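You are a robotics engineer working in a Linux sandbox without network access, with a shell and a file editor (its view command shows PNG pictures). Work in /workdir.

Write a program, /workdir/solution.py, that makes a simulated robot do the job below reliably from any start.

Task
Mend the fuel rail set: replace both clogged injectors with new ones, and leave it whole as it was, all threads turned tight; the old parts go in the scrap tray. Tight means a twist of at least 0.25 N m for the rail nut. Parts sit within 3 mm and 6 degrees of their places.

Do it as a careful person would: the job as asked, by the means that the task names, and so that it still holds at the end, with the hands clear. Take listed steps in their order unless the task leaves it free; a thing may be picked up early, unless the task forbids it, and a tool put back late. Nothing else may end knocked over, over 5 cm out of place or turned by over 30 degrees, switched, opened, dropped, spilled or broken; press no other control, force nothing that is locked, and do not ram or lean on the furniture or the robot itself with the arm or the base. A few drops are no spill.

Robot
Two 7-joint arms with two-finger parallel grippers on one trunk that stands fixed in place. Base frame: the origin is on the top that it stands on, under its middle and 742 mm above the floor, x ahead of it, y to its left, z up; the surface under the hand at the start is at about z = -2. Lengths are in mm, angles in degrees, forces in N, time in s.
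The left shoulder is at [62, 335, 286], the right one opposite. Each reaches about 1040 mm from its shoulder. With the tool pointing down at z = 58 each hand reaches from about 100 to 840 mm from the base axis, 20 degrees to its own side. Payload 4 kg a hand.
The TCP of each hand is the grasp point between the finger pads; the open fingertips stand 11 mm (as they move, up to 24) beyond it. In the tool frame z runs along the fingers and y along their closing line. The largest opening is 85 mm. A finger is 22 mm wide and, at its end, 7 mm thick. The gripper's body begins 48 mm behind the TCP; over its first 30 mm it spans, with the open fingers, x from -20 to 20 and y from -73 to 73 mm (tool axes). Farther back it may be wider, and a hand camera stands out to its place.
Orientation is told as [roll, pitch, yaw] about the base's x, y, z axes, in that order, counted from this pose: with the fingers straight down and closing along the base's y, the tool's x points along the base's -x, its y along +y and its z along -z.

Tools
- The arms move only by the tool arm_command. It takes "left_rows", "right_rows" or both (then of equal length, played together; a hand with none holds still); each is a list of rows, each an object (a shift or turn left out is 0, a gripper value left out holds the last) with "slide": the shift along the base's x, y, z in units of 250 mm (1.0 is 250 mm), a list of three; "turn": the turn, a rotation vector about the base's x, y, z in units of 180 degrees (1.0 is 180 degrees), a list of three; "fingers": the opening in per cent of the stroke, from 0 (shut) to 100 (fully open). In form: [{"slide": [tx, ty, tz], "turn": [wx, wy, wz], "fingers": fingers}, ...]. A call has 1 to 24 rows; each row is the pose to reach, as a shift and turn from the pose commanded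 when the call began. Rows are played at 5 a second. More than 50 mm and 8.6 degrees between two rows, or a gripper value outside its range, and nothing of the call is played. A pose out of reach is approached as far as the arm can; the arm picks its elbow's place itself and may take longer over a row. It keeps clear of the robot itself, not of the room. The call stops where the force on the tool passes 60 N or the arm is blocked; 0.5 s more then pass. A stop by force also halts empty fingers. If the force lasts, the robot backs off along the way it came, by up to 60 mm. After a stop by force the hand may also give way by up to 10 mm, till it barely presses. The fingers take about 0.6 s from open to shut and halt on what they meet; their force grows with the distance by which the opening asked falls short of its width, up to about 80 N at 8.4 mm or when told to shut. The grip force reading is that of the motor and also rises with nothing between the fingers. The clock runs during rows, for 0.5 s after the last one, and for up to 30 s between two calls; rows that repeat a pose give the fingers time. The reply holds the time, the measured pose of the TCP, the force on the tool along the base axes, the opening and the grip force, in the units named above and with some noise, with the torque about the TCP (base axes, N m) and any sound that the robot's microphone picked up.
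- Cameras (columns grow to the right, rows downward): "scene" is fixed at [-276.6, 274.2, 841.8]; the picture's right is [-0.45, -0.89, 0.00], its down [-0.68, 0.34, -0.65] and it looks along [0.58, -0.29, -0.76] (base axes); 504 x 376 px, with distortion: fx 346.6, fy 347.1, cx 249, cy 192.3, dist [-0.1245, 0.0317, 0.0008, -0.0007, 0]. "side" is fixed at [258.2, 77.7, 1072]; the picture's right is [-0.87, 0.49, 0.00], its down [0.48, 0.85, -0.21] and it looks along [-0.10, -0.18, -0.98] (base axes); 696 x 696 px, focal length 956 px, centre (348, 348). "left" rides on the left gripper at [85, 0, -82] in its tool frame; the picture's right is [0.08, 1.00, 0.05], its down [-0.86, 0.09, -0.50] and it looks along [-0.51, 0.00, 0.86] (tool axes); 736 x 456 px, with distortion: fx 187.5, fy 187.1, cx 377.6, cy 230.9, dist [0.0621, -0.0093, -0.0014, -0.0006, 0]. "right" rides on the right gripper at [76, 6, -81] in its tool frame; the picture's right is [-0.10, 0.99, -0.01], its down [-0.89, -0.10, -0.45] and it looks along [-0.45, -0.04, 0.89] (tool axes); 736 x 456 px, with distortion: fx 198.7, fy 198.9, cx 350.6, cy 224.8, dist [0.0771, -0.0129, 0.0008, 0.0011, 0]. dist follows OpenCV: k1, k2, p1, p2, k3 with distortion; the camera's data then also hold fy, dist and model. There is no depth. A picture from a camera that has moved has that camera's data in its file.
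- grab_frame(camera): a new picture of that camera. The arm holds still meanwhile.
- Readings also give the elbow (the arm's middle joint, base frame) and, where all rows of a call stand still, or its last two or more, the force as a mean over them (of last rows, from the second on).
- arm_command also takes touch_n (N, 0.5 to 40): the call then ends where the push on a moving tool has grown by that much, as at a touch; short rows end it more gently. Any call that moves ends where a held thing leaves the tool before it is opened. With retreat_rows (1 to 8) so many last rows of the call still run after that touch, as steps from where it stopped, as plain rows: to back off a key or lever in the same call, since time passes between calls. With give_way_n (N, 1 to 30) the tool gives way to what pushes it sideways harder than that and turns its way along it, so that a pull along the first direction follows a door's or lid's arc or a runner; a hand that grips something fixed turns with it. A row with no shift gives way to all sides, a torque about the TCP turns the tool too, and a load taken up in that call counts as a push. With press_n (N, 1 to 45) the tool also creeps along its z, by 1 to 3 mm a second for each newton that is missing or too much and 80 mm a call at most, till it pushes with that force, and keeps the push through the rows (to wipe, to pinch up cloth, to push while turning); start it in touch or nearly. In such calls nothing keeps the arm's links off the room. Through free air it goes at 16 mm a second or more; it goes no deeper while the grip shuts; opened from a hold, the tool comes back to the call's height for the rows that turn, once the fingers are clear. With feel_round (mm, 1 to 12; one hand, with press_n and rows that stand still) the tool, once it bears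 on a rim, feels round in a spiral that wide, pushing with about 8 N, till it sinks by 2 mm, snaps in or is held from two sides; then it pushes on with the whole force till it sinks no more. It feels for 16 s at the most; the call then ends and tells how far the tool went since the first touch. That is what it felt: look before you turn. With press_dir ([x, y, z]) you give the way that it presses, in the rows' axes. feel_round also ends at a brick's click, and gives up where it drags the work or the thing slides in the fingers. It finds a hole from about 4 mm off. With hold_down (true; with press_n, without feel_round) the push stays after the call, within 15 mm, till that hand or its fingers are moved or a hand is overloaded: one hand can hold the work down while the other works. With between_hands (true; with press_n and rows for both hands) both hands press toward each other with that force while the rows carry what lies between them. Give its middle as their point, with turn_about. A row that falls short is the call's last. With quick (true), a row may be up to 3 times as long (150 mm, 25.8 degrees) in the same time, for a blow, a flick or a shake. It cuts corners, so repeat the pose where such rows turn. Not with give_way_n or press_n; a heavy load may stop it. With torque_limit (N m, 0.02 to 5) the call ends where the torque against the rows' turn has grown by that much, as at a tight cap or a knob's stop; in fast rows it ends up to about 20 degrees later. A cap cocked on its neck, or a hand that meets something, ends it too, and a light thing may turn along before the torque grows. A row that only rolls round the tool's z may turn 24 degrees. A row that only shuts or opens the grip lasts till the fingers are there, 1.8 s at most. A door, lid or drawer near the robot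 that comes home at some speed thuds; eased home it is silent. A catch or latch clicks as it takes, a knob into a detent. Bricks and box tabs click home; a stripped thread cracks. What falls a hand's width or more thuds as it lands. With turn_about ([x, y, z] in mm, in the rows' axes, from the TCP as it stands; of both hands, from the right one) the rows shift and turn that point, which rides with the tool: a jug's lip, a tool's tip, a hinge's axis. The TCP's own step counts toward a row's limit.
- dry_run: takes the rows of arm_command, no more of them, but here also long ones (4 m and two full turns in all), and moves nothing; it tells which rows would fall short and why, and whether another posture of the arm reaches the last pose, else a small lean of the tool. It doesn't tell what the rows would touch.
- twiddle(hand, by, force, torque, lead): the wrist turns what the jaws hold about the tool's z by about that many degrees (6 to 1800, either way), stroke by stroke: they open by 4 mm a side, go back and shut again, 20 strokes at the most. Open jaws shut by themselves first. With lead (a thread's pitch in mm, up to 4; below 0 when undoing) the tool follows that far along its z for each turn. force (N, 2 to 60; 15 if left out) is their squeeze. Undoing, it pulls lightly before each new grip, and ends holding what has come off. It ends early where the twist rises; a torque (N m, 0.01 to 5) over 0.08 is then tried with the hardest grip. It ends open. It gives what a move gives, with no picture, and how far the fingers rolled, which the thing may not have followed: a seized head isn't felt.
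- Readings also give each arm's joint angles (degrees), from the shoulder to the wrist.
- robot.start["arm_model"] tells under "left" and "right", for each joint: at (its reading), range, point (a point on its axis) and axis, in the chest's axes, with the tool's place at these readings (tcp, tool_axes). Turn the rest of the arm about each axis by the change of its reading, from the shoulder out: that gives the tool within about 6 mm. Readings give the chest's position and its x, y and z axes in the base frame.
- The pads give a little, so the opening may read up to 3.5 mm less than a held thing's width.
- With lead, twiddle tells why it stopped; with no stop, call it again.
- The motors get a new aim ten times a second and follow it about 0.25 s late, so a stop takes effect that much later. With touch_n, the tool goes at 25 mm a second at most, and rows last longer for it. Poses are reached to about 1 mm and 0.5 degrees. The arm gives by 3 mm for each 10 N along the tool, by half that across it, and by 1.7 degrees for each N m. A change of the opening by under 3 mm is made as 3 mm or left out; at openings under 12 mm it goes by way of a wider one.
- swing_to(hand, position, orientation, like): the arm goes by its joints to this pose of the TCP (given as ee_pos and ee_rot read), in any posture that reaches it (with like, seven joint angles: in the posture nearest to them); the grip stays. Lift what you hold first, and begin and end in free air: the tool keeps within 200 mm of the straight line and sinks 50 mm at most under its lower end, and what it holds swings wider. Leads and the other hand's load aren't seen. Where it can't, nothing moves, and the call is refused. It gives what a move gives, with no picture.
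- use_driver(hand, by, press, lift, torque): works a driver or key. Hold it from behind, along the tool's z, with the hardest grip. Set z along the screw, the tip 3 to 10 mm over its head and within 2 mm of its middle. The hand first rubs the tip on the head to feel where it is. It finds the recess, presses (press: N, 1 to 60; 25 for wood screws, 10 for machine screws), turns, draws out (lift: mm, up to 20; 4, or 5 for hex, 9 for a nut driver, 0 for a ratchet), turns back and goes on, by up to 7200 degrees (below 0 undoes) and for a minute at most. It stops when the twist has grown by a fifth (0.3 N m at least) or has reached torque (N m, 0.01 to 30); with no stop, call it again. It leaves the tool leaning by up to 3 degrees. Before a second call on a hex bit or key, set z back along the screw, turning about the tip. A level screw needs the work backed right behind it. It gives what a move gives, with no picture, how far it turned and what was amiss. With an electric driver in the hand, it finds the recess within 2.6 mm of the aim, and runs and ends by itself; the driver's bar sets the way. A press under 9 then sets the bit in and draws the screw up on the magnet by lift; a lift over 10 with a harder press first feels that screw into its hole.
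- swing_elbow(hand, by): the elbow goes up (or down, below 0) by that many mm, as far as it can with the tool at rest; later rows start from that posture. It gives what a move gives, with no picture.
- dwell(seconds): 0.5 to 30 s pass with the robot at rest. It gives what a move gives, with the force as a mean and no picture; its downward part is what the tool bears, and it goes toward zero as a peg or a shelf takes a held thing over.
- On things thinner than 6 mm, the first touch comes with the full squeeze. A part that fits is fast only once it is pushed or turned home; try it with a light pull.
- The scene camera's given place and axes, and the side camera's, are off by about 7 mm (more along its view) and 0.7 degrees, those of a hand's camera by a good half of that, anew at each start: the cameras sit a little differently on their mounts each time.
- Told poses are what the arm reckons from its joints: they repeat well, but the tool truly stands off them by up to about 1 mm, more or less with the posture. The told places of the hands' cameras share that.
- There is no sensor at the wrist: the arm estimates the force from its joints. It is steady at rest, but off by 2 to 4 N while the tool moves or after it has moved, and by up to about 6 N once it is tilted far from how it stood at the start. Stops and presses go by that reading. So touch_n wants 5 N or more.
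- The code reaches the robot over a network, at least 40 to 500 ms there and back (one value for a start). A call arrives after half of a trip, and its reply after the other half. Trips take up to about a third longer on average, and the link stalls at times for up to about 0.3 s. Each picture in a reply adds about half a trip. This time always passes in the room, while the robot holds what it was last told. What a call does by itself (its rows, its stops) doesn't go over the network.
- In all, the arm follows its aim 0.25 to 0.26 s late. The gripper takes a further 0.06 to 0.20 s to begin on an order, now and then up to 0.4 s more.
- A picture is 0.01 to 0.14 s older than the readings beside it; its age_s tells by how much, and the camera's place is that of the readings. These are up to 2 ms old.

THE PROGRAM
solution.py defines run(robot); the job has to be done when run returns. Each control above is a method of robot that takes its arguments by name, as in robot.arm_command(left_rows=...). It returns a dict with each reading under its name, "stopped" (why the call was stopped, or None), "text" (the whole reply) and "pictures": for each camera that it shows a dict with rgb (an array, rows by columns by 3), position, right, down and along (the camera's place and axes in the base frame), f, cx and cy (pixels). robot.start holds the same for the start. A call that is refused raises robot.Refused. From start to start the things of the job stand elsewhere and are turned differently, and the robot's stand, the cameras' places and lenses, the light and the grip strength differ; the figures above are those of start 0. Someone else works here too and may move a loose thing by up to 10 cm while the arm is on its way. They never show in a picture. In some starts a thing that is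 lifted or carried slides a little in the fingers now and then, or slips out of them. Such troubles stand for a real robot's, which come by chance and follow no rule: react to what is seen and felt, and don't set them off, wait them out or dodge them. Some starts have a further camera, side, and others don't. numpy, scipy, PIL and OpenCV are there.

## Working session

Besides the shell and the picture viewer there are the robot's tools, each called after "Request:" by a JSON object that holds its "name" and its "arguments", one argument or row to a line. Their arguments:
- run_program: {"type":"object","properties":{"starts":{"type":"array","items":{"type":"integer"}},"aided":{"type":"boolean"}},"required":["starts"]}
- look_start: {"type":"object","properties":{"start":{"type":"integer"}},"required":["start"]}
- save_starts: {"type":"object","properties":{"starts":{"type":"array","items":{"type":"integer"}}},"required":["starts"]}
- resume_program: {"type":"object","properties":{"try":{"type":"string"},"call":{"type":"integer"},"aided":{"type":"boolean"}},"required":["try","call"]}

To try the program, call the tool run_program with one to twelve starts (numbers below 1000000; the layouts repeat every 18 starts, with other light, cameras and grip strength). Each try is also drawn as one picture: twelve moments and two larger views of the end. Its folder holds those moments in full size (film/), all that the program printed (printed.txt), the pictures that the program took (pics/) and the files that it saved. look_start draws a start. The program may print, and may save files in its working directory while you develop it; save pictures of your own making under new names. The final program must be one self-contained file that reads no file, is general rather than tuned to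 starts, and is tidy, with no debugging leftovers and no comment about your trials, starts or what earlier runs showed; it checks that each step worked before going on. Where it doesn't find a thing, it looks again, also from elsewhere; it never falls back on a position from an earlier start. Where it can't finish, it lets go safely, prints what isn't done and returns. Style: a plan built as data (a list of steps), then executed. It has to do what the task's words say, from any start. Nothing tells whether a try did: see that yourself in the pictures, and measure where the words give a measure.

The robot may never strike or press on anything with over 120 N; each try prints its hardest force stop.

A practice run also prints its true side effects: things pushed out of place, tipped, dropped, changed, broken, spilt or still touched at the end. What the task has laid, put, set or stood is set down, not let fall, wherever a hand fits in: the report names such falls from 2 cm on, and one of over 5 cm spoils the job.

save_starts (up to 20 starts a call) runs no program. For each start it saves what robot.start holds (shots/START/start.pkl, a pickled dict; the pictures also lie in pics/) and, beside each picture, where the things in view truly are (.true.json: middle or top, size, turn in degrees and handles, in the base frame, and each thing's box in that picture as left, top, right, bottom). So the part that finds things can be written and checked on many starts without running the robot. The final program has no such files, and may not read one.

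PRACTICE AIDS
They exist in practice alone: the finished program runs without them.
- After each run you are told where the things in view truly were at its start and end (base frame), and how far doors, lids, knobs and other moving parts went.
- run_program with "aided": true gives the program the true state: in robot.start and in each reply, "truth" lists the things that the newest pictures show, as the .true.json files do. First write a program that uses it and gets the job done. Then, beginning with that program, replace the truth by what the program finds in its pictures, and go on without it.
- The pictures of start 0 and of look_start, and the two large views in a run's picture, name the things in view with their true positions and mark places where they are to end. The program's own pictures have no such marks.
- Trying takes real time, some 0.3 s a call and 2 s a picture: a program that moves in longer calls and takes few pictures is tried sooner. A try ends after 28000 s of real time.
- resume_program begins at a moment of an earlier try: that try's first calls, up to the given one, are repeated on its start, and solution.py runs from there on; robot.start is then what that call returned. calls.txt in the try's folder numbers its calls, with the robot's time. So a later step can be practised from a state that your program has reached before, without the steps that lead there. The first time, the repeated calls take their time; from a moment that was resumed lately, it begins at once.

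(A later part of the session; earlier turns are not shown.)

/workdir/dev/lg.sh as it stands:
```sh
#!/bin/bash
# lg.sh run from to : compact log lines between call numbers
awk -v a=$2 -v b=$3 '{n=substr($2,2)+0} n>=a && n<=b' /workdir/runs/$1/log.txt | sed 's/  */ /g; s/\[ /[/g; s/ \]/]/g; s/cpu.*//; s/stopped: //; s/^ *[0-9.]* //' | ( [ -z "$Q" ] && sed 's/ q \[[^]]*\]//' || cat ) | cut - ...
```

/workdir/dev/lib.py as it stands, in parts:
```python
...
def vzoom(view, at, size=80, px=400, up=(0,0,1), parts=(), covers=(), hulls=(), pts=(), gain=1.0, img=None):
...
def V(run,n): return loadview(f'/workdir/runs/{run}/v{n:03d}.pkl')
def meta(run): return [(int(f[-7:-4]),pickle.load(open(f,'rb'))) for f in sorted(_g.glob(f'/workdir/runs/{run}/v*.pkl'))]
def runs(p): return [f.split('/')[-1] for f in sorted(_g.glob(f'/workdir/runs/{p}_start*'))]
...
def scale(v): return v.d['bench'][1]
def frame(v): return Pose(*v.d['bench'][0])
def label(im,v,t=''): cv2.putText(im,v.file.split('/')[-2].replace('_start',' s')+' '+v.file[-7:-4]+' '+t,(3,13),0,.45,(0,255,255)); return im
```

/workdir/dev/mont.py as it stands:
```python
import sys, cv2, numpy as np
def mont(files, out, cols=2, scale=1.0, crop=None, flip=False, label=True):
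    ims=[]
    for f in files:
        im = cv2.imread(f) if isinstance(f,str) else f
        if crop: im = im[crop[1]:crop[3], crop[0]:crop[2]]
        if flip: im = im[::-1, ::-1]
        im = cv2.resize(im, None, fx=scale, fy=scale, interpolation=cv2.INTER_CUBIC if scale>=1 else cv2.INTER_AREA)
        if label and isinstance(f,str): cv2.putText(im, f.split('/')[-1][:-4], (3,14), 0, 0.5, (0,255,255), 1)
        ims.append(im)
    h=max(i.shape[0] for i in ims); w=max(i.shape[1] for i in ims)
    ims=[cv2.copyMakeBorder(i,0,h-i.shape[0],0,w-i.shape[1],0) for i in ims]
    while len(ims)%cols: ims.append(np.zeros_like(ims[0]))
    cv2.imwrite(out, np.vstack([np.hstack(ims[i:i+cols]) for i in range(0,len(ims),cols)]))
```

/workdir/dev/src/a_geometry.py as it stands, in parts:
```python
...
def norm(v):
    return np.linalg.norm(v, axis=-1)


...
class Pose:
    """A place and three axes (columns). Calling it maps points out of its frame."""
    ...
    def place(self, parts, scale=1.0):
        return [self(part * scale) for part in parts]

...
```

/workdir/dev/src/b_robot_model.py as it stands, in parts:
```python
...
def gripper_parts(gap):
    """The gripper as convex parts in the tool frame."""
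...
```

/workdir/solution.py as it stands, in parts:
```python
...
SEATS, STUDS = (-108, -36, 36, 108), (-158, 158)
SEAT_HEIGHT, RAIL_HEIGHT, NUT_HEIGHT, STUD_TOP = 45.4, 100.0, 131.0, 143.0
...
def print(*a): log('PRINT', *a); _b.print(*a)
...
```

```bash
cd /workdir/dev && Q=1 W=200 ./lg.sh 017_start7 255 345 | grep -v "view \|settle" | cut -c1-200 | head -70
```

```text
#255 R follow<travel<travel [184.8 180.4 127.4] [-0.1 0.3 -0.1] g 84.7 F [2 -2 0] q [42 64 -78 83 63 82 60]
#256 SEE injector find [185.4 173.4 7.1] yaw -147.8 tilt 87.4 | err [0.4 0.4 0.1] yaw -153.0 tilt 90 
#258 R follow<travel<travel [181.2 190.1 430.2] [0.1 0.3 -111.2] g 23.6 F [1 -2 0] q [62 40 -52 35 34 113 -22]
#259 R follow<travel<travel [177.1 200.4 287.7] [-0.2 0.2 116.9] g 23.6 F [0 -2 0] q [63 36 -30 63 18 85 -152]
#260 R follow<travel<travel [176.2 200.5 67.3] [-0.1 0.2 117.] g 23.6 F [2 -2 0] q [63 49 -26 83 24 53 -159]
#261 SEE injector refit [185.6 173.5 7.2] yaw -150.8 tilt 90.1 | err [0.6 0.5 0.2] yaw -153.0 tilt 90 
#264 R shift<feel<close_on [176.1 200.8 26.1] [0.1 0. 119.3] g 23.6 F [2 -2 1] q [64 53 -24 84 26 48 -158]
#265 R set_gap<close_on<pick_up [176.1 200.7 26.4] [0.1 0. 119.3] g 17.1 F [2 -2 1] q [64 53 -24 84 26 48 -158]
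#265 PRINT Trouble in the step 'fit the first new injector': the fingers did not shut on the injector.
#266 R set_gap<recover<run [176.1 200.7 26.3] [0.1 0. 119.3] g 23.6 F [2 -2 0] q [64 53 -24 84 26 48 -158]
#267 R shift<recover<run [176.2 201. 51.2] [0.1 0. 119.3] g 23.6 F [2 -2 0] q [63 51 -26 84 26 51 -158]
#267 STEP fit the first new injector
#268 R follow<move<travel [176.1 200.9 141.5] [0.1 0. 119.3] g 23.6 F [2 -2 1] q [62 44 -29 79 22 63 -155]
#270 R follow<travel<travel [312.3 -461.7 374.7] [-0.3 0.1 92.1] g 23.6 F [1 -2 -1] q [-34 -4 -6 98 0 86 -59]
#271 R follow<travel<travel [279.9 -480. 379.8] [-0.3 -0.2 90.1] g 23.6 F [2 -2 0] q [-37 -7 -2 99 0 87 -55]
#273 L follow<travel<travel [185.7 181.2 180.] [0. -0.2 -119.9] g 85.1 F [2 -1 0] q [16 -4 -31 137 -3 47 -104]
#276 L follow<travel<travel [185.7 181.1 179.6] [0.1 0.1 120.] g 85.1 F [2 0 1] q [26 -4 -22 138 -2 46 14]
#277 SEE injector find [185.1 173.3 3.8] yaw -151.0 tilt 88.3 | err [0.1 0.3 -3.2] yaw -156.0 tilt 90 
#279 L follow<travel<travel [279.5 479.4 381.1] [0. 0. -90.] g 85.1 F [0 -1 1] q [-17 -7 15 99 2 88 -58]
#280 L follow<travel<travel [279.6 479.2 380.8] [-0.1 0. -90.1] g 85.1 F [0 -1 1] q [-17 -7 14 99 2 88 -58]
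#282 R follow<travel<travel [303.1 166.9 225.4] [-2.3 9.3 -106.3] g 23.6 F [1 -1 1] q [36 38 -45 80 26 63 -9]
#283 R follow<travel<travel [176.6 200.4 62.8] [-0.2 0.1 -64.4] g 23.6 F [1 -2 0] q [54 56 -45 83 42 59 7]
#284 SEE injector refit [185.4 173.5 4.8] yaw -146.2 tilt 86.0 | err [0.4 0.5 -2.2] yaw -156.0 tilt 90 
#289 R shift<feel<close_on [177.3 200.2 25.] [0. -0.3 -64.9] g 23.6 F [2 -2 1] q [55 58 -42 84 44 56 5]
#290 R set_gap<close_on<pick_up [177.5 200.3 25.3] [0. -0.3 -64.8] g 18.2 F [2 -2 2] q [55 58 -42 84 44 56 5]
#290 PRINT Trouble in the step 'fit the first new injector': the fingers did not shut on the injector.
#291 R set_gap<recover<run [177.3 200.2 25.2] [0. -0.3 -64.8] g 24.3 F [2 -2 1] q [55 58 -42 84 44 56 5]
#292 R shift<recover<run [177.5 200.3 50.5] [0.1 -0.3 -64.9] g 24.3 F [1 -2 -1] q [55 56 -44 83 43 58 6]
#292 STEP fit the first new injector
#294 R follow<travel<travel [386.2 -254.1 311.6] [-2.6 -4.9 172.4] g 24.3 F [2 0 1] q [-16 9 -29 98 0 78 -21]
#295 R follow<travel<travel [279. -480.2 380.1] [-0.1 0. 89.9] g 24.3 F [1 -2 1] q [-39 -6 -4 99 0 87 -55]
#297 L follow<travel<travel [186.2 181.1 178.3] [0. -0.2 -149.9] g 85.1 F [1 -1 0] q [18 -4 -29 137 -3 46 -75]
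#300 L follow<travel<travel [186.1 180.5 177.7] [0. -0.3 90.3] g 85.1 F [1 -1 0] q [27 -4 -21 138 -2 46 43]
#301 SEE injector find [184.5 173.2 3.3] yaw -151.7 tilt 88.0 | err [-0.5 0.2 -3.7] yaw -157.0 tilt 90 
#303 L follow<travel<travel [301.5 440.8 355.1] [0. -0.1 -110.7] g 85.1 F [1 -2 0] q [-13 -7 10 104 1 83 -46]
#304 L follow<travel<travel [279.3 479.5 380.3] [0. -0.1 -89.9] g 85.1 F [0 -1 1] q [-18 -7 14 100 2 88 -58]
#306 R follow<travel<travel [431.4 -150.2 286.4] [7.9 -1.9 -109.4] g 71.4 F [0 -2 0] q [-3 18 -45 95 22 71 23]
#307 R follow<travel<travel [174.2 168.5 69.2] [-0.1 -12.8 23.9] g 71.4 F [2 -2 1] q [52 54 -56 98 67 62 69]
#308 R follow<travel<travel [177.2 170.3 55.2] [-0.1 -12.7 23.9] g 71.4 F [2 -2 1] q [52 56 -55 98 68 60 69]
#309 SEE injector refit [185.4 173.6 6.] yaw -150.4 tilt 87.6 | err [0.4 0.6 -1.] yaw -157.0 tilt 90 
#311 R shift<feel<close_on [185.7 174.1 19.7] [0.1 -13.1 24.3] g 71.8 F [-1 -3 2] q [53 59 -51 99 72 57 67]
#312 R set_gap<close_on<pick_up [186.4 174.1 19.8] [0. -13. 24.3] g 59.3 F [0 -4 1] q [52 59 -52 98 72 57 67]
#313 R follow<move<pick_up [187.4 174.3 50.2] [0. -13.2 24.3] g 59.3 F [-1 -2 0] q [51 56 -54 98 70 60 70]
#314 R follow<move<travel [177.4 169.3 93.8] [0.3 -13.2 24.4] g 59.3 F [1 -2 0] q [50 52 -57 98 65 63 72]
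#316 R follow<travel<travel [210. 14.7 189.9] [-2.8 -8.1 -120.8] g 59.3 F [1 -1 0] q [36 28 -40 102 14 64 -21]
#317 R follow<travel<travel [194.6 -18.5 29.6] [0. -13.3 -155.4] g 59.3 F [3 -2 0] q [42 42 -25 116 14 37 -50]
#318 R shift<feel<park [195.7 -17.8 19.6] [0.1 -13.3 -155.5] g 59.3 F [3 -3 1] q [43 43 -24 116 14 35 -50] stopped in row 8 (right hand): the force on the tool changed by as much as was asked; the com
#319 R set_gap<let_go<park [195.6 -17.8 19.5] [0.1 -13.3 -155.5] g 71.4 F [3 -3 1] q [43 43 -24 116 14 35 -50]
#320 R follow<move<let_go [202.7 -14.5 53.8] [0.1 -13.2 -155.5] g 71.4 F [3 -2 0] q [41 39 -26 114 12 42 -48]
#321 R follow<move<travel [208.4 -11.5 82.7] [0.1 -13.2 -155.5] g 71.4 F [3 0 0] q [39 36 -28 111 10 47 -47]
#323 R follow<travel<travel [194.6 -24.6 83.2] [0.1 -0.1 -150.4] g 85.1 F [2 -2 0] q [49 27 -22 125 20 31 -57]
#326 R follow<travel<travel [194.6 -24.9 128.4] [0. -0.1 -60.3] g 85.1 F [1 -1 1] q [27 30 -54 121 34 46 18]
#327 SEE injector find [195.9 -16.6 3.7] yaw 8.3 tilt 92.8 | err [0.9 1.4 0.7] yaw 20.0 tilt 90 
#329 R follow<travel<travel [181.7 10.4 60.3] [0.1 -12.9 -71.6] g 28.5 F [1 -3 0] q [50 43 -38 110 39 54 -4]
#330 SEE injector refit [195.9 -16.8 3.5] yaw 12.3 tilt 91.1 | err [0.9 1.2 0.5] yaw 20.0 tilt 90 
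#335 R shift<feel<close_on [184.8 1.4 20.5] [0. -13. -70.2] g 28.5 F [1 -2 1] q [52 47 -35 113 44 48 -6]
#336 R set_gap<close_on<pick_up [185. 1.8 20.9] [0. -12.9 -69.8] g 18.2 F [1 -2 1] q [52 47 -35 113 44 48 -6]
#337 R follow<move<pick_up [184.6 2. 50.7] [0. -12.9 -69.8] g 18.2 F [1 -2 -1] q [50 43 -38 112 41 52 -3]
#338 R follow<move<travel [181.1 11.5 94.4] [0. -12.9 -69.8] g 18.2 F [0 -2 1] q [49 40 -42 109 36 59 0]
#340 R follow<travel<travel [175.7 -15.4 247.1] [-16.3 -78.6 159.7] g 18.2 F [2 -2 1] q [-3 47 -33 118 -46 72 -27]
#341 R follow<travel<travel [288.4 -12. 300.7] [108.9 -78.7 7.8] g 18.2 F [2 -2 1] q [-16 50 -32 121 -65 77 -32]
#343 L follow<travel<travel [367.6 183.6 398.1] [2.9 9.5 111.7] g 36.9 F [1 0 0] q [10 1 -7 90 -9 86 52]
#344 L follow<travel<travel [288.4 25.2 393.2] [-8.7 12.2 33.9] g 36.9 F [1 0 2] q [22 5 -21 88 -12 82 103]
```

```bash
cd /workdir/dev && Q=1 W=200 ./lg.sh 017_start11 246 320 | grep -v "view \|settle" | cut -c1-200 | head -50
```

```text
#246 STEP fit the first new injector
#247 L follow<move<travel [220.8 -2.9 144.] [39.5 -0.1 150.9] g 26.0 F [2 -3 1] q [53 26 28 132 -70 56 60]
#249 L follow<travel<travel [125. 176.9 64.9] [-13.7 -21.5 122.6] g 85.1 F [0 1 1] q [93 31 21 136 -5 39 -8]
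#252 L follow<travel<travel [124.6 175.9 64.9] [-22.4 12.2 -152.4] g 85.1 F [1 1 0] q [112 38 48 136 -24 44 -73]
#253 SEE injector find [122.6 214.6 3.2] yaw -110.1 tilt 89.9 | err [-1.4 0.6 0.2] yaw -110.0 tilt 90 
#255 L follow<travel<travel [279.6 479.4 380.1] [-0.6 0. -89.9] g 85.1 F [2 0 0] q [52 -23 58 100 20 93 -86]
#257 R follow<travel<travel [171.6 194.4 148.1] [-0.3 -0.2 155.6] g 31.2 F [-2 0 2] q [63 42 -26 81 20 62 -117]
#258 R follow<travel<travel [100.4 216.1 59.5] [0.1 -0.1 160.3] g 31.2 F [1 0 -1] q [72 50 -24 83 23 52 -123]
#259 SEE injector refit [122.2 215.5 2.4] yaw -108.1 tilt 90.3 | err [-1.8 1.5 -0.6] yaw -110.0 tilt 90 
#264 R shift<feel<close_on [100.8 217.8 18.5] [0. 0.1 160.6] g 31.2 F [0 1 1] q [73 54 -23 83 26 48 -124]
#265 R set_gap<close_on<pick_up [100.8 218. 18.8] [-0.1 0.2 160.6] g 19.6 F [0 2 1] q [73 54 -23 83 26 48 -124]
#266 R follow<move<pick_up [100.8 217.8 48.8] [-0.1 0.1 160.6] g 19.6 F [0 -1 0] q [72 51 -24 83 24 51 -123]
#267 R follow<move<travel [101. 217.8 93.4] [-0.1 0.1 160.6] g 19.6 F [1 -1 1] q [71 48 -26 81 23 57 -122]
#269 R follow<travel<travel [340.8 -7.1 397.7] [-48.1 55.8 -110.4] g 19.6 F [0 -2 2] q [-28 73 -110 94 18 64 29]
#270 R follow<travel<travel [341.5 -6.9 397.9] [-48.1 55.7 -110.5] g 19.6 F [0 -2 2] q [-28 73 -110 94 18 64 29]
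#272 L follow<travel<travel [387.5 180.4 451.2] [12.5 23. 114.1] g 36.7 F [0 0 3] q [131 -47 57 83 30 97 4]
#273 L follow<travel<travel [351.7 60.2 472.7] [-10.8 33.7 51.9] g 36.7 F [0 0 2] q [154 -55 51 80 37 96 38]
#275 SEE injector refit [332.4 15.6 411.7] yaw -50.8 tilt 35.3 | err [-1.6 -0.4 -1.3] yaw -47.0 tilt 35 
#280 L shift<feel<close_on [347.6 44.1 449.4] [-13.3 32.9 45.] g 36.7 F [2 -1 -1] q [157 -58 52 83 39 94 42]
#281 L set_gap<close_on<hand_over [347.6 44.2 449.5] [-13.3 32.9 45.] g 14.1 F [1 -1 -1] q [157 -58 52 83 39 94 42]
#282 R set_gap<let_go<hand_over [341.5 -6.9 397.9] [-48.2 55.7 -110.5] g 31.9 F [0 -2 2] q [-28 73 -110 94 18 64 29]
#283 R follow<move<let_go [358.8 -34.3 411.5] [-48.2 55.7 -110.6] g 31.9 F [2 -1 1] q [-30 73 -111 90 16 70 30]
#285 SEE injector fit_in_hand [333.2 15.4 411.9] yaw -49.3 tilt 34.9 | err [-0.8 -0.6 -0.1] yaw -47.0 tilt 35 grip [0.1 0. 82.7] chg [0.1 0. -0.5] [0. -0.4 -1.8] 
#286 R follow<move<travel [366.2 -45.6 416.7] [-48.2 55.7 -110.5] g 31.9 F [0 -2 1] q [-31 73 -112 88 16 72 30]
#288 R follow<travel<travel [323.3 -407.8 368.3] [-5.7 -10.4 122.7] g 31.9 F [1 0 0] q [-106 17 -98 96 5 88 -50]
#289 R follow<travel<travel [280.2 -480.1 380.5] [-0.3 0.1 90.2] g 31.9 F [0 0 2] q [-135 15 -117 98 14 89 -73]
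#291 L follow<travel<travel [281.5 72.8 141.8] [0. 0.3 14.1] g 14.1 F [0 1 0] q [175 -63 81 122 62 83 48]
#292 SEE injector fit_in_hand [275.9 72.4 94.4] yaw -86.7 tilt 2.1 | err [-1.1 0.4 0.4] yaw -86.0 tilt 0 grip [1.2 0. 81.5] chg [1.1 0. -1.1] [-0. 2.2 -2.3] 
#300 L shift<feel<lower_into [280.2 73. 134.9] [-0.2 -1.8 11.8] g 14.1 F [0 0 1] q [175 -52 91 124 59 70 55] left hand out of reach, approached as far as the arm can: row 2 (row 2: joint 1 at its end 
#301 L shift<lower_into<fit_new_injector [280.1 72.9 136.3] [-0.2 -1.7 11.8] g 14.1 F [0 1 0] q [175 -52 91 124 59 70 55]
#306 L shift<feel<lower_into [278.8 72.2 136.6] [-0.2 -1.7 11.8] g 14.1 F [0 0 0] q [176 -48 95 124 56 66 58] left hand out of reach, approached as far as the arm can: row 2 (row 2: joint 1 at its end
#307 L shift<lower_into<fit_new_injector [278.9 72.1 135.9] [-0.3 -1.7 11.8] g 14.1 F [0 0 0] q [176 -48 94 124 57 66 58]
#312 L shift<feel<lower_into [283. 72.6 134.2] [-0.2 -2. 11.8] g 14.1 F [1 1 3] q [176 -49 94 123 58 67 58] left hand out of reach, approached as far as the arm can: row 4 (row 4: joint 1 at its end (
#313 L shift<lower_into<fit_new_injector [283.5 72.5 134.2] [-0.2 -1.9 11.8] g 14.1 F [1 1 3] q [175 -50 94 123 58 68 57]
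#318 L shift<feel<lower_into [276.6 74.6 136.3] [-0.1 -1.5 11.3] g 14.1 F [1 1 -2] q [175 -47 95 124 55 65 60] left hand out of reach, approached as far as the arm can: row 1 (row 1: joint 1 at its en
#319 L shift<lower_into<fit_new_injector [276.6 74.6 136.3] [-0.1 -1.5 11.3] g 14.1 F [1 1 -1] q [175 -47 95 124 55 65 60]
```

```bash
cd /workdir/dev && Q=1 W=180 ./lg.sh 017_start7 344 385 | grep -v "view \|settle" | cut -c1-180 | head -30; grep -h "swing_elbow" -r ../runs/0*/calls.txt | head -3; grep -l "swing_elbow" ../runs/0*/solution.py
```

```text
#344 L follow<travel<travel [288.4 25.2 393.2] [-8.7 12.2 33.9] g 36.9 F [1 0 2] q [22 5 -21 88 -12 82 103]
#346 SEE injector refit [278.6 6.7 319.3] yaw -71.4 tilt 16.9 | err [-0.4 -0.3 -0.7] yaw -69.0 tilt 16 
#349 L shift<feel<close_on [289.9 19.6 363.3] [-7.6 15.2 31.2] g 36.9 F [1 1 2] q [22 8 -21 90 -14 79 107]
#350 L set_gap<close_on<hand_over [289.9 19.7 363.4] [-7.6 15.2 31.3] g 12.5 F [1 1 2] q [22 8 -21 90 -14 79 107]
#351 R set_gap<let_go<hand_over [288.4 -12. 300.6] [108.8 -78.7 7.9] g 30.0 F [2 -2 1] q [-16 50 -32 121 -65 77 -32]
#352 R follow<move<let_go [303. -43.4 297.8] [108.7 -78.7 8.] g 30.0 F [1 -2 3] q [-20 50 -30 119 -60 80 -34]
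#354 SEE injector fit_in_hand [278.2 6.7 319.6] yaw -70.7 tilt 15.9 | err [-0.8 0.7 -0.4] yaw -69.0 tilt 15 grip [-0.4 0. 76.7] chg [-0.4 0. 0.5] [0. -1.2 -0.9] 
#355 R follow<move<travel [310.3 -56.9 297.2] [108.7 -78.7 8.] g 30.0 F [0 -2 2] q [-21 50 -29 118 -58 82 -35]
#357 R follow<travel<travel [280.1 -479.2 379.7] [0.2 -0.3 90.4] g 30.0 F [1 -1 0] q [-40 -6 -5 99 -1 88 -54]
#359 L follow<travel<travel [244.1 142. 132.9] [0.4 1.3 26.5] g 12.5 F [1 0 0] q [26 13 -21 132 6 36 102]
#360 SEE injector fit_in_hand [237.7 140.3 88.3] yaw -76.2 tilt 0.6 | err [-2.3 0.3 1.3] yaw -76.0 tilt 0 grip [-0. 0. 74.5] chg [0.4 0. -2.3] [0. -0.5 -1.4] 
#365 L shift<feel<lower_into [246.3 142.6 122.6] [0.2 1.9 25.] g 12.5 F [1 -1 2] q [25 15 -21 133 6 34 104] stopped in row 4 (left hand): the force on the tool changed by as much a
#366 L shift<lower_into<fit_new_injector [246. 142.8 125.] [0.2 1.9 25.] g 12.5 F [1 -2 1] q [25 14 -22 133 6 35 104]
#369 L shift<feel<lower_into [244.7 141.6 121.7] [-0.2 1.8 25.3] g 12.5 F [0 -1 1] q [25 15 -22 133 6 33 103] stopped in row 4 (left hand): the force on the tool changed by as much
#370 L shift<lower_into<fit_new_injector [244.6 141.6 125.3] [-0.2 1.9 25.3] g 12.5 F [0 -2 0] q [25 14 -22 133 6 34 104]
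#373 L shift<feel<lower_into [248. 142.6 124.2] [-0.2 1.8 25.3] g 12.5 F [0 -1 1] q [24 14 -22 133 6 34 104] stopped in row 3 (left hand): the force on the tool changed by as much 
#374 L shift<lower_into<fit_new_injector [248.3 142.8 125.2] [-0.2 1.8 25.3] g 12.5 F [0 -1 0] q [24 14 -22 133 6 34 104]
#379 L shift<feel<lower_into [245. 142.9 121.3] [0.2 1.7 25.] g 12.5 F [1 -1 0] q [25 15 -22 133 7 34 103] stopped in row 5 (left hand): the force on the tool changed by as much as
#380 L shift<lower_into<fit_new_injector [244.4 144.2 125.8] [0.2 1.7 25.] g 12.5 F [1 0 -1] q [24 14 -22 133 6 35 104]
#385 L shift<feel<lower_into [248.1 141.6 124.1] [-0.1 2.1 25.] g 12.5 F [1 0 0] q [24 15 -22 133 6 34 105] stopped in row 3 (left hand): the force on the tool changed by as much a
118 185.2 s swing_elbow
118 185.2 s swing_elbow
../runs/008_start0/solution.py
```

```bash
cd /workdir/dev && W=110 ./lg.sh 017_start7 386 435 | grep "feel"; python3 - <<'E'
from lib import *
for n,d in meta('017_start7'):
    if d['call']>=355: 
        print(n,d['who'],[(t['name'],t['centre'],t['yaw'],t['tilt']) for t in d['truth'] if 'inj' in t['name']])
        v=V('017_start7',n); print([frame(v)(np.array([x,-5,SEAT_HEIGHT+32])*scale(v)) for x in SEATS], scale(v))
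E
ls; grep -n "feel_round" ../runs/0*/solution.py | head
```

```text
#391 L shift<feel<lower_into [246.4 143.4 123.3] [0.2 1.7 25.] g 12.5 F [1 0 0] stopped in row 3 (left hand): 
#397 L shift<feel<lower_into [246. 139.8 123.9] [0.2 1.7 25.5] g 12.5 F [1 0 0] stopped in row 4 (left hand): 
#403 L shift<feel<lower_into [241.9 140.2 123.9] [0. 2. 25.1] g 12.5 F [1 0 0] stopped in row 3 (left hand): t
#409 L shift<feel<lower_into [249. 143.1 124.2] [-0.1 1.6 25.4] g 12.5 F [1 1 1] stopped in row 3 (left hand):
#415 L shift<feel<lower_into [243.2 144.2 122.8] [0.1 1.8 25.3] g 12.5 F [1 0 1] stopped in row 4 (left hand):
#421 L shift<feel<lower_into [249.7 139.3 123.9] [0.1 1.8 25.3] g 12.5 F [1 0 2] stopped in row 3 (left hand):
#427 L shift<feel<lower_into [246.7 146.3 123.8] [0.1 1.8 25.3] g 12.5 F [1 0 3] stopped in row 4 (left hand):
#433 L shift<feel<lower_into [245.9 138.1 123.8] [-0.2 1.4 25.3] g 12.5 F [0 0 3] stopped in row 3 (left hand)
45 look<check_grip<fit_new_injector [('port injector', [355.0, 344.0, 6.0], 13.0, 90), ('port injector', [254.0, 74.0, 66.0], -78.0, 0), ('port injector', [240.0, 140.0, 87.0], -76.0, 0), ('port injector', [283.0, -57.0, 66.0], -78.0, 0), ('clogged injector', [318.0, -261.0, 10.0], 33.0, 90), ('clogged injector', [313.0, -282.0, 7.0], 29.0, 90)]
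[array([239.63, 140.25,  63.6 ]), array([254.23,  74.51,  63.6 ]), array([268.83,   8.77,  63.6 ]), array([283.43, -56.98,  63.6 ])] 0.9353469195388575
ba.py
base.py
cal0.py
common.py
dbg.py
e1.py
e10.py
e11.py
e12.py
e13.py
e2.py
e3.py
e4.py
e5.py
e6.py
e7.py
e8.py
e9.py
kin0.py
lay.py
lg.sh
lib.py
m0.py
m1.py
mall.sh
mk.sh
mock.py
mock_extra.py
mont.py
src
st.py
t1.py
t2.py
t3.py
t4.py
t5.py
truth.py
view.py
```

```bash
cd /workdir/dev && W=170 ./lg.sh 017_start3 257 260 | grep -v view; W=170 ./lg.sh 017_start7 231 240| grep -v view; W=170 ./lg.sh 017_start11 233 242| grep -v view; grep -h "feel<close_on" ../runs/017*/log.txt | grep stopped | sed 's/  */ /g' | cut -c1-170; grep -n -B2 -A3 swing_elbow ../runs/008_start0/log.txt | cut -c1-250 | head
```

```text
#257 R follow<move<settle [312.8 -95.5 317.3] [-75.3 -16.7 -165.3] g 36.5 F [0 -1 -1]
#258 R follow<move<settle [312.9 -95.6 317.1] [-75.4 -16.2 -165.3] g 36.5 F [0 -1 -1]
#259 R follow<move<settle [313. -95.6 316.9] [-75.4 -16.7 -164.8] g 36.5 F [0 0 -1]
#260 R shift<feel<close_on [308.2 -82.8 313.6] [-75.5 -16.9 -164.9] g 36.5 F [0 -2 -2] stopped in row 10 (right hand): the force on the tool changed by as much as was ask
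#260 PRINT Trouble in the step 'fit the first new injector': the fingers met something on their way to the injector.
#231 L follow<travel<travel [347.4 -253.9 104.] [30.8 -26.9 -174.1] g 12.5 F [2 1 1]
#233 L follow<move<scrap_injector [347.4 -254.2 79.2] [30.8 -26.9 -174.1] g 12.5 F [1 0 2]
#234 L shift<feel<scrap_injector [347.1 -254.7 73.2] [30.8 -26.9 -174.1] g 12.5 F [2 0 1] stopped in row 7 (left hand): the force on the tool changed by as much as was as
#234 PRINT Trouble in the step 'scrap the second clogged injector': the injector did not come down in the tray.
#235 L shift<recover<run [355.6 -240.2 92.1] [30.8 -26.9 -174.1] g 12.5 F [1 1 0]
#235 STEP scrap the second clogged injector
#236 L follow<move<travel [365.8 -223.1 115.1] [30.8 -26.9 -174.1] g 12.5 F [1 1 0]
#238 L follow<travel<travel [338.7 -237.5 103.] [30.8 -27.3 -144.4] g 12.5 F [0 1 0]
#240 L follow<move<scrap_injector [338.9 -237.6 78.6] [30.8 -27.3 -144.4] g 12.5 F [1 0 0]
#233 L follow<travel<travel [186.4 -86.4 104.2] [39.8 0. 31.3] g 14.1 F [1 -1 -2]
#235 L follow<move<scrap_injector [187.2 -86.1 78.7] [39.8 0. 31.3] g 14.1 F [2 -1 0]
#236 L shift<feel<scrap_injector [187.2 -86.2 77.3] [40.2 0. 31.2] g 14.1 F [1 0 0] stopped in row 4 (left hand): the force on the tool changed by as much as was asked; t
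#236 PRINT Trouble in the step 'scrap the second clogged injector': the injector did not come down in the tray.
#237 L shift<recover<run [195.2 -100.7 96.3] [39.4 -0.2 31.2] g 14.1 F [2 -1 -1]
#237 STEP scrap the second clogged injector
#239 L follow<travel<travel [195.5 -48. 126.8] [39.3 -0.1 150.8] g 14.1 F [1 0 1]
#240 L follow<travel<travel [185. -64.9 103.9] [39.2 0. 150.8] g 14.1 F [1 -2 0]
#242 L follow<move<scrap_injector [185.7 -65. 79.4] [39.2 0. 150.8] g 14.1 F [1 -1 0]
 499.9 #260 R shift<feel<close_on [308.2 -82.8 313.6] [ -75.5 -16.9 -164.9] g 36.5 F [ 0 -2 -2] q [-39 36 -46 122 -52 69 32] stopped in row 10 (right hand): the force on 
```

```bash
cd /workdir/runs && ls 008_start0 | head; grep -n -i -B1 -A2 "elbow" 008_start0/printed.txt | cut -c1-260 | head -20; grep -n -i -B3 -A3 "swing_elbow" 008_start0/solution.py | cut -c1-200 | head -30; cd ../dev; Q=1 W=150 ./lg.sh 017_start0 25 50 | grep -v "view\|settle"
```

```text
a.pkl
b.pkl
c.pkl
calls.txt
d.pkl
e.pkl
f.pkl
film
film.png
g.pkl
71-def run(robot):
72-    L = Arm(robot,'left'); Rr = Arm(robot,'right')
73-    H = np.array([300,0,280.]); zA=rx(-45)@[0,0,-1]; n=rx(45)@[0,0,-1]
74:    print(Rr.q); Rr.take(robot.swing_elbow(hand='right', by=400)); Rr.show('elbow'); print(Rr.q)
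75-    RB = frame(n,zA); pB = H-48*n
76-    Rr.move(pB-100*n, RB, gap=85); Rr.show('B'); print(Rr.q, ik('right',Rr.p,Rr.R))
77-    L.move([270,144.5,230], rz(172)@DOWN, gap=85); L.show('over'); print(L.q, ik('left',L.p,L.R)); L.look('a')
#25 STEP take off the first rail nut
#27 L follow<travel<travel [208.7 123.2 179.8] [0.2 0.1 -104.3] g 85.3 F [1 0 0] q [37 4 -18 129 2 46 -132]
#29 L roll<measure_stud<take_off_nut [209.7 122.7 180.1] [0.1 0.2 125.4] g 85.3 F [0 1 1] q [-13 27 -88 128 34 56 -41]
#30 L follow<move<measure_stud [209.8 123.2 179.8] [0. 0.1 125.8] g 85.3 F [-1 0 2] q [-13 27 -88 128 34 56 -41]
#32 L roll<measure_stud<take_off_nut [209.5 123.5 179.8] [0.2 0. -4.4] g 85.3 F [1 1 -1] q [-1 62 -114 128 54 89 51]
#33 L follow<move<measure_stud [209.4 123.4 180.] [0.2 0. -4.1] g 85.3 F [1 0 -1] q [-1 62 -113 128 54 89 51]
#34 SEE nut find [209.8 124.5 132.4] yaw 0.0 tilt 0.0 | err [-0.2 0.5 -0.6] yaw -71.0 tilt 0 
#35 L set_gap<take_off_nut<run [209.4 123.4 179.9] [0.2 0. -4.1] g 35.6 F [1 0 -1] q [-1 62 -113 128 54 89 51]
#39 L shift<feel<close_on [210.3 124.5 152.5] [-0.2 0.2 -4.1] g 35.6 F [0 1 0] q [0 64 -110 132 58 86 49]
#40 L set_gap<close_on<take_off_nut [210.4 124.8 152.6] [-0.2 0.1 -4.] g 23.7 F [0 2 1] q [0 64 -110 132 58 86 49]
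#41 L roll<take_off_nut<run [209.7 124.3 153.3] [-0.1 -0.3 -103.7] g 23.7 F [-2 2 0] q [55 7 2 133 -1 40 -129]
#42 L shift<is_held_down<take_off_nut [209.7 124.2 153.3] [-0.1 -0.3 -104.] g 23.7 F [0 0 -12] q [55 7 2 133 -1 40 -129]
#43 L shift<is_held_down<take_off_nut [209.7 124.2 153.3] [-0.1 -0.3 -104.1] g 23.7 F [-1 2 -1] q [55 7 2 133 -1 40 -129]
#44 L set_gap<regrip<take_off_nut [209.8 124.1 153.4] [-0.1 -0.3 -104.1] g 35.1 F [1 1 1] q [55 7 2 133 -1 40 -129]
#45 L roll<regrip<take_off_nut [209.8 124.3 153.] [-0.2 -0.2 -4.2] g 35.1 F [1 0 1] q [-7 46 -97 132 51 66 65]
#46 L set_gap<regrip<take_off_nut [209.8 124.6 153.1] [-0.1 -0.3 -4.1] g 23.1 F [2 3 2] q [-7 46 -97 132 51 66 65]
#47 L roll<take_off_nut<run [209.8 124.4 153.8] [-0.3 -0.2 -103.8] g 23.1 F [0 1 -1] q [67 7 15 133 -3 40 -125]
#48 L shift<is_held_down<take_off_nut [209.8 124.4 153.8] [-0.3 -0.3 -103.9] g 23.1 F [1 -2 -13] q [67 7 15 133 -3 40 -125]
#49 L shift<is_held_down<take_off_nut [209.8 124.4 153.8] [-0.3 -0.2 -103.9] g 23.1 F [0 0 -5] q [67 7 15 133 -3 40 -125]
#50 L set_gap<regrip<take_off_nut [210.1 124.1 154.1] [-0.3 -0.3 -103.9] g 35.9 F [0 1 0] q [67 7 15 133 -3 40 -125]
```

```bash
cd /workdir/dev; for r in 0 2 3 7 11 13; do grep -h "SEE \(nut\|rail\)" ../runs/017_start$r/log.txt | grep -v "nut find" | sed 's/  */ /g; s/cpu.*//; s/^ *[0-9.]* //; s/\[[^]]*\] yaw/yaw/' | cut -c1-150 | sed "s/^/$r /" | head -14; done | head -50
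```

```text
0 #75 SEE nut fit_in_hand yaw 76.0 tilt 0.3 | err [-0.7 0.5 0.4] yaw 49.0 tilt 0 grip [ 0.5 -0. 26.9] chg [0.5 0. 0. ] [-0. 0. -0.] 
0 #77 SEE nut fit_in_hand yaw 76.0 tilt 0.3 | err [-0.4 0.7 0.4] yaw 49.0 tilt 0 grip [ 0.5 -0. 26.9] chg [0. 0. 0.] [-0. 0. -0.] 
0 #152 SEE nut fit_in_hand yaw 167.9 tilt 0.4 | err [1. 0.8 2. ] yaw 133.0 tilt 0 grip [ 0.1 -0. 26.9] chg [0.1 0. 0. ] [0. 0. 0.] 
0 #154 SEE nut fit_in_hand yaw 167.9 tilt 0.4 | err [0.6 0.5 2.2] yaw 133.0 tilt 0 grip [ 0.3 -0. 26.9] chg [0.2 0. 0. ] [0. 0. 0.] 
0 #170 SEE rail fit_in_hand yaw -80.3 tilt 1.3 | err [ 0.1 1.2 -2.5] yaw -80.0 tilt 0 grip [ 1. -0.5 40.4] chg [0.5 0. 1.4] [-0. -1.3 0. ] 
0 #172 SEE rail fit_in_hand yaw -80.4 tilt 1.3 | err [ 0.1 0.4 -2.3] yaw -80.0 tilt 0 grip [ 1. -0.5 40.3] chg [ 0. 0. -0.1] [-0. -0. 0.] 
0 #352 SEE rail refit yaw -65.2 tilt 1.0 | err [ 0. -0.2 -0.5] yaw -65.0 tilt 0 
0 #352 SEE rail find yaw -65.2 tilt 1.0 | err [ 0. -0.2 -0.5] yaw -65.0 tilt 0 
0 #355 SEE rail refit yaw -65.5 tilt 1.0 | err [ 0.7 0.2 -0.4] yaw -65.0 tilt 0 
0 #366 SEE rail fit_in_hand yaw -80.3 tilt 1.9 | err [ 0.1 1.8 -1.6] yaw -80.0 tilt 0 grip [ 0.6 0. 39.8] chg [0.5 0. 1.5] [-0. -0.9 0. ] 
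0 #398 SEE nut refit yaw 0.0 tilt 0.0 | err [-0.9 0.9 -1.6] yaw 139.0 tilt 0 
0 #408 SEE nut fit_in_hand yaw 75.9 tilt 0.3 | err [-0.2 -0.9 -1.7] yaw 35.0 tilt 0 grip [-0.6 0.5 26.6] chg [-0.6 0. 0. ] [-0. 0. -0.] 
0 #464 SEE nut refit yaw 0.0 tilt 0.0 | err [ 0.2 -1.1 -0.2] yaw 88.0 tilt 0 
0 #473 SEE nut fit_in_hand yaw 167.6 tilt 0.0 | err [ 2.4 0.3 -1.3] yaw -105.0 tilt 0 grip [-0.2 -0.1 26.6] chg [-0.8 0. 0. ] [0. 0. 0.] 
2 #75 SEE nut fit_in_hand yaw 108.7 tilt 0.5 | err [-0.3 0. 0.8] yaw 137.0 tilt 0 grip [ 0.2 0. 26.9] chg [0.2 0. 0. ] [-0. 0. -0.] 
2 #77 SEE nut fit_in_hand yaw 108.7 tilt 0.5 | err [0.4 0.1 1.1] yaw 137.0 tilt 0 grip [ 0.5 0. 26.9] chg [0.3 0. 0. ] [-0. 0. -0.] 
2 #149 SEE nut fit_in_hand yaw -173.3 tilt 0.1 | err [-0.4 -0.6 0.7] yaw -180.0 tilt 0 grip [-0.5 0. 26.9] chg [-0.5 0. 0. ] [-0. 0. -0.] 
2 #151 SEE nut fit_in_hand yaw -173.3 tilt 0.1 | err [-0.8 -0.6 0.6] yaw 180.0 tilt 0 grip [-0.3 0. 26.9] chg [0.2 0. 0. ] [-0. 0. -0.] 
2 #167 SEE rail fit_in_hand yaw -103.3 tilt 0.5 | err [-0.4 -1. -2.6] yaw -103.0 tilt 0 grip [-1.1 0.3 39.7] chg [-0.7 0. 1.3] [-0. -0.5 0. ] 
2 #169 SEE rail fit_in_hand yaw -103.3 tilt 0.6 | err [-0.3 -1.2 -2. ] yaw -103.0 tilt 0 grip [-1.4 0.3 39.6] chg [-0.3 0. -0.1] [-0. -0.2 0. ] 
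2 #393 SEE rail refit yaw -148.5 tilt 0.5 | err [-0.1 0.3 -1.4] yaw -148.0 tilt 0 
2 #393 SEE rail find yaw -148.5 tilt 0.5 | err [-0.1 0.3 -1.4] yaw -148.0 tilt 0 
2 #397 SEE rail refit yaw -148.5 tilt 0.5 | err [-0.5 0.1 -1.5] yaw -148.0 tilt 0 
2 #406 SEE rail fit_in_hand yaw -103.6 tilt 0.9 | err [ 0.3 1.2 -3.8] yaw -103.0 tilt 0 grip [ 1.5 0.3 40.5] chg [1.5 0. 1.2] [0. 1.2 0. ] 
3 #87 SEE nut fit_in_hand yaw 106.3 tilt 0.3 | err [ 0.8 -0.5 -0.6] yaw -155.0 tilt 0 grip [-0.7 0. 27. ] chg [-0.7 0. 0. ] [-0. 0. -0.] 
3 #89 SEE nut fit_in_hand yaw 106.4 tilt 0.4 | err [ 0.6 -0.8 -1.1] yaw -155.0 tilt 0 grip [-0.6 0. 27. ] chg [0.1 0. 0. ] [-0. 0. -0.] 
3 #162 SEE nut fit_in_hand yaw 175.0 tilt 0.1 | err [ 0.2 -0.7 0.2] yaw -159.0 tilt 0 grip [-0.1 0. 27. ] chg [-0.1 0. 0. ] [0. 0. 0.] 
3 #164 SEE nut fit_in_hand yaw 175.0 tilt 0.1 | err [ 0.6 -0.8 -0.4] yaw -159.0 tilt 0 grip [ 0. 0. 27.] chg [0.1 0. 0. ] [0. 0. 0.] 
3 #180 SEE rail fit_in_hand yaw -80.6 tilt 1.0 | err [ 0.1 -0.2 -1.6] yaw -81.0 tilt 0 grip [-0.6 0.1 41.6] chg [-0.3 0. 0.8] [-0. -1. 0.] 
3 #182 SEE rail fit_in_hand yaw -80.6 tilt 0.7 | err [ 0.4 -0. -2.4] yaw -81.0 tilt 0 grip [-0.5 0.1 42.2] chg [0.1 0. 0.6] [-0. 0.3 0. ] 
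7 #101 SEE nut fit_in_hand yaw 90.4 tilt 0.1 | err [-0.7 1.6 0.4] yaw -1.0 tilt 0 grip [ 0.6 0. 26.9] chg [0.6 0. 0. ] [-0. 0. -0.] 
7 #103 SEE nut fit_in_hand yaw 90.4 tilt 0.0 | err [0.1 2.1 0.9] yaw -1.0 tilt 0 grip [ 1.3 0. 26.9] chg [0.7 0. 0. ] [-0. 0. -0.] 
7 #168 SEE nut fit_in_hand yaw 173.5 tilt 0.0 | err [0.2 0.9 1. ] yaw 68.0 tilt 0 grip [ 0.9 0. 26.9] chg [0.9 0. 0. ] [-0. 0. -0.] 
7 #170 SEE nut fit_in_hand yaw 173.5 tilt 0.1 | err [ 0.8 0.2 -0.6] yaw 68.0 tilt 0 grip [-0. 0. 26.9] chg [-1. 0. 0.] [0. 0. 0.] 
7 #183 SEE rail fit_in_hand yaw -77.5 tilt 1.0 | err [ 0.1 0.8 -1.8] yaw -78.0 tilt 0 grip [-0.5 -0.4 39.6] chg [-0.2 0. -0. ] [-0. -1. 0.] 
7 #185 SEE rail fit_in_hand yaw -77.5 tilt 1.4 | err [-0.1 1.4 -2.2] yaw -78.0 tilt 0 grip [-0.6 -0.4 42.4] chg [-0. 0. 2.9] [-0. -0.4 0. ] 
11 #96 SEE nut fit_in_hand yaw 87.1 tilt 0.0 | err [ 0.2 0.2 -0.1] yaw 97.0 tilt 1 grip [-0.1 0. 27. ] chg [-0.1 0. 0. ] [ 0. -0. -0.] 
11 #98 SEE nut fit_in_hand yaw 87.1 tilt 0.0 | err [-0. -0.2 0.8] yaw 100.0 tilt 1 grip [-0.1 0. 27. ] chg [-0. 0. 0.] [0. 0. 0.] 
11 #169 SEE nut fit_in_hand yaw 158.5 tilt 0.2 | err [-0.1 0.5 0.2] yaw 4.0 tilt 0 grip [-0.2 -0. 27. ] chg [-0.2 0. 0. ] [-0. 0. -0.] 
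11 #171 SEE nut fit_in_hand yaw 158.5 tilt 0.1 | err [ 0.1 -0.3 -0.4] yaw 4.0 tilt 0 grip [ 0.2 -0. 27. ] chg [0.4 0. 0. ] [-0. 0. -0.] 
11 #187 SEE rail fit_in_hand yaw -89.3 tilt 0.1 | err [-0.9 0. -2.9] yaw -89.0 tilt 0 grip [-0.3 -0.8 42.2] chg [0.1 0. 1.8] [-0. -0.1 -0. ] 
11 #189 SEE rail fit_in_hand yaw -89.3 tilt 0.0 | err [-0.6 0.4 -3.2] yaw -89.0 tilt 0 grip [-0.2 -0.8 42.2] chg [ 0.2 0. -0. ] [-0. 0.1 -0. ] 
13 #77 SEE nut fit_in_hand yaw 102.7 tilt 0.1 | err [-0.4 -0.6 0.5] yaw -48.0 tilt 0 grip [ 0.5 0. 26.9] chg [0.5 0. 0. ] [0. 0. 0.] 
13 #79 SEE nut fit_in_hand yaw 102.7 tilt 0.1 | err [-0.3 -0.6 0.3] yaw -48.0 tilt 0 grip [ 0.3 0. 26.9] chg [-0.2 0. 0. ] [0. 0. 0.] 
13 #149 SEE nut fit_in_hand yaw 179.2 tilt 0.0 | err [ 0.2 0.3 -0.1] yaw -173.0 tilt 0 grip [-0.1 0. 26.9] chg [-0.1 0. 0. ] [-0. 0. -0.] 
13 #151 SEE nut fit_in_hand yaw 179.2 tilt 0.0 | err [ 0.3 0.2 -0.4] yaw -173.0 tilt 0 grip [-0.6 0. 26.9] chg [-0.4 0. -0. ] [-0. -0. -0.] 
13 #164 SEE rail fit_in_hand yaw -92.9 tilt 0.9 | err [ 0. -0.3 -1.9] yaw -93.0 tilt 0 grip [-0. 0.1 39.7] chg [0.1 0. 0.8] [0. 0.9 0. ] 
13 #166 SEE rail fit_in_hand yaw -92.9 tilt 0.9 | err [ 0.1 -1. -1.8] yaw -93.0 tilt 0 grip [-0.1 0.1 39.7] chg [-0.1 0. 0. ] [ 0. -0.1 0. ] 
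```

```bash
cd /workdir/dev; cat > t6.py <<'E'
from lib import *
ims=[]
for r in runs('017'):
    M=meta(r)
    for i,(n,d) in enumerate(M):
        if 'check_grip<fit_new' in d['who'] and 'look_between' in M[i-1][1]['who']:
            a,b,c=V(r,n-2),V(r,n-1),V(r,n); s=scale(c); G=Pose(*c.d['held'][c.hand][1])
            for v in (a,c):
                P=v.tool@G
                ims.append(label(vzoom(v,P(32*s*Z),60,300,up=P.axes[:,2],gain=1.2),v))
            P=a.tool@G
            ims.append(label(vzoom(b,P(42*s*Z),100,300,up=P.axes[:,2],gain=1.2,hulls=a.tool.place(gripper_parts(a.gap)[:1]+gripper_parts(a.gap)[5:6])),b))
print(len(ims)); mont(ims[:18],'/workdir/v/a.jpg',6)
E
python3 t6.py
```

```text
18
```

View /workdir/v/a.jpg

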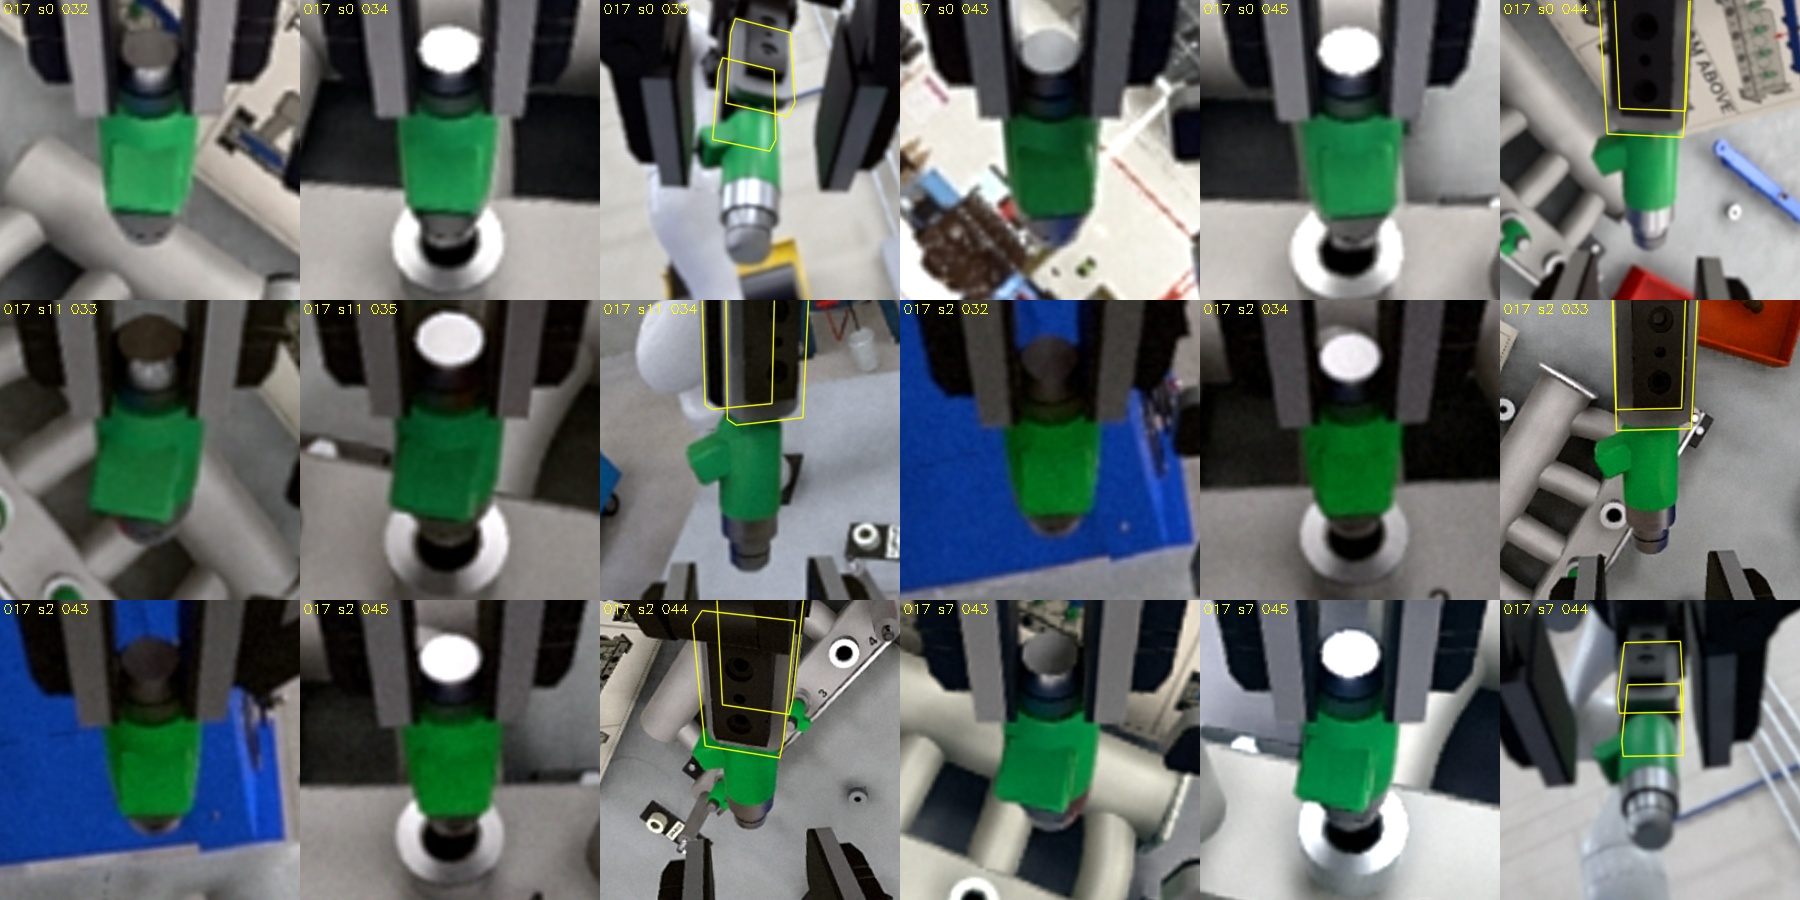

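```bash
cd /workdir/dev; grep -h -B3 -A2 "thud\|left the tool" ../runs/017_start*/log.txt | sed 's/  */ /g' | cut -c1-260; grep -h PRINT ../runs/017_start2/log.txt | head -4; python3 - <<'E'
from lib import *
for r in runs('017'):
    last={}
    for n,d in meta(r):
        for t in d['truth'] or []:
            if t['name'] in('scrap tray',) or 'holder' in t['name']:
                c=np.array(t['centre'])
                if t['name'] in last and norm(c-last[t['name']])>3: print(r,n,t['name'],c-last[t['name']])
                last[t['name']]=c
    print(r,{t['name'] for n,d in meta(r) for t in d['truth'] or []})
E
```

```text
 155.4 #77 view 13 left look<check_grip<take_off_nut
 155.4 #77 SEE nut fit_in_hand [311.4 233.1 158.1] yaw 108.7 tilt 0.5 | err [0.4 0.1 1.1] yaw 137.0 tilt 0 grip [ 0.5 0. 26.9] chg [0.3 0. 0. ] [-0. 0. -0.] cpu 0.0
 156.7 #78 L follow<move<travel [311.6 233.7 192.8] [ -0.1 -0.5 -71.3] g 23.1 F [ 2 1 -1] q [ 76 5 61 128 -6 50 -120]
 161.9 #80 L follow<travel<travel [415.1 10.9 214.5] [ 0.2 0.4 141.6] g 0.0 F [ 0 -1 -1] q [ 56 28 21 89 -11 65 6] heard: thud stopped in row 23 (left hand): the held thing left the tool; the commanded pose is now the measured one
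 161.9 #80 PRINT Trouble in the step 'take off the first rail nut': the nut slipped out of the left hand.
 162.9 #81 L set_gap<recover<run [415.3 10.7 214.4] [ 0.2 0.4 141.6] g 5.9 F [ 1 -2 0] q [ 56 28 21 89 -11 65 6]
 161.9 #80 PRINT Trouble in the step 'take off the first rail nut': the nut slipped out of the left hand.
 571.0 #334 PRINT Trouble in the step 'fit the second new injector': the injector is not fast in its seat.
 676.1 #427 PRINT Trouble in the step 'screw the first rail nut tight': the nut is not where it was.
 691.6 #437 PRINT Trouble in the step 'screw the first rail nut tight': the nut is not where it was.
017_start0 {'scrap tray', 'scrap tray inside', 'rail nut', 'port injector', 'clogged injector', 'fuel rail', 'leaflet'}
017_start11 {'scrap tray', 'scrap tray inside', 'rail nut', 'port injector', 'clogged injector', 'fuel rail', 'leaflet'}
017_start13 {'scrap tray', 'scrap tray inside', 'rail nut', 'port injector', 'clogged injector', 'fuel rail', 'leaflet'}
017_start2 {'scrap tray', 'scrap tray inside', 'rail nut', 'port injector', 'clogged injector', 'fuel rail', 'leaflet'}
017_start3 {'scrap tray', 'scrap tray inside', 'rail nut', 'port injector', 'clogged injector', 'fuel rail', 'leaflet'}
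017_start7 {'scrap tray', 'scrap tray inside', 'rail nut', 'port injector', 'clogged injector', 'fuel rail', 'leaflet'}
```

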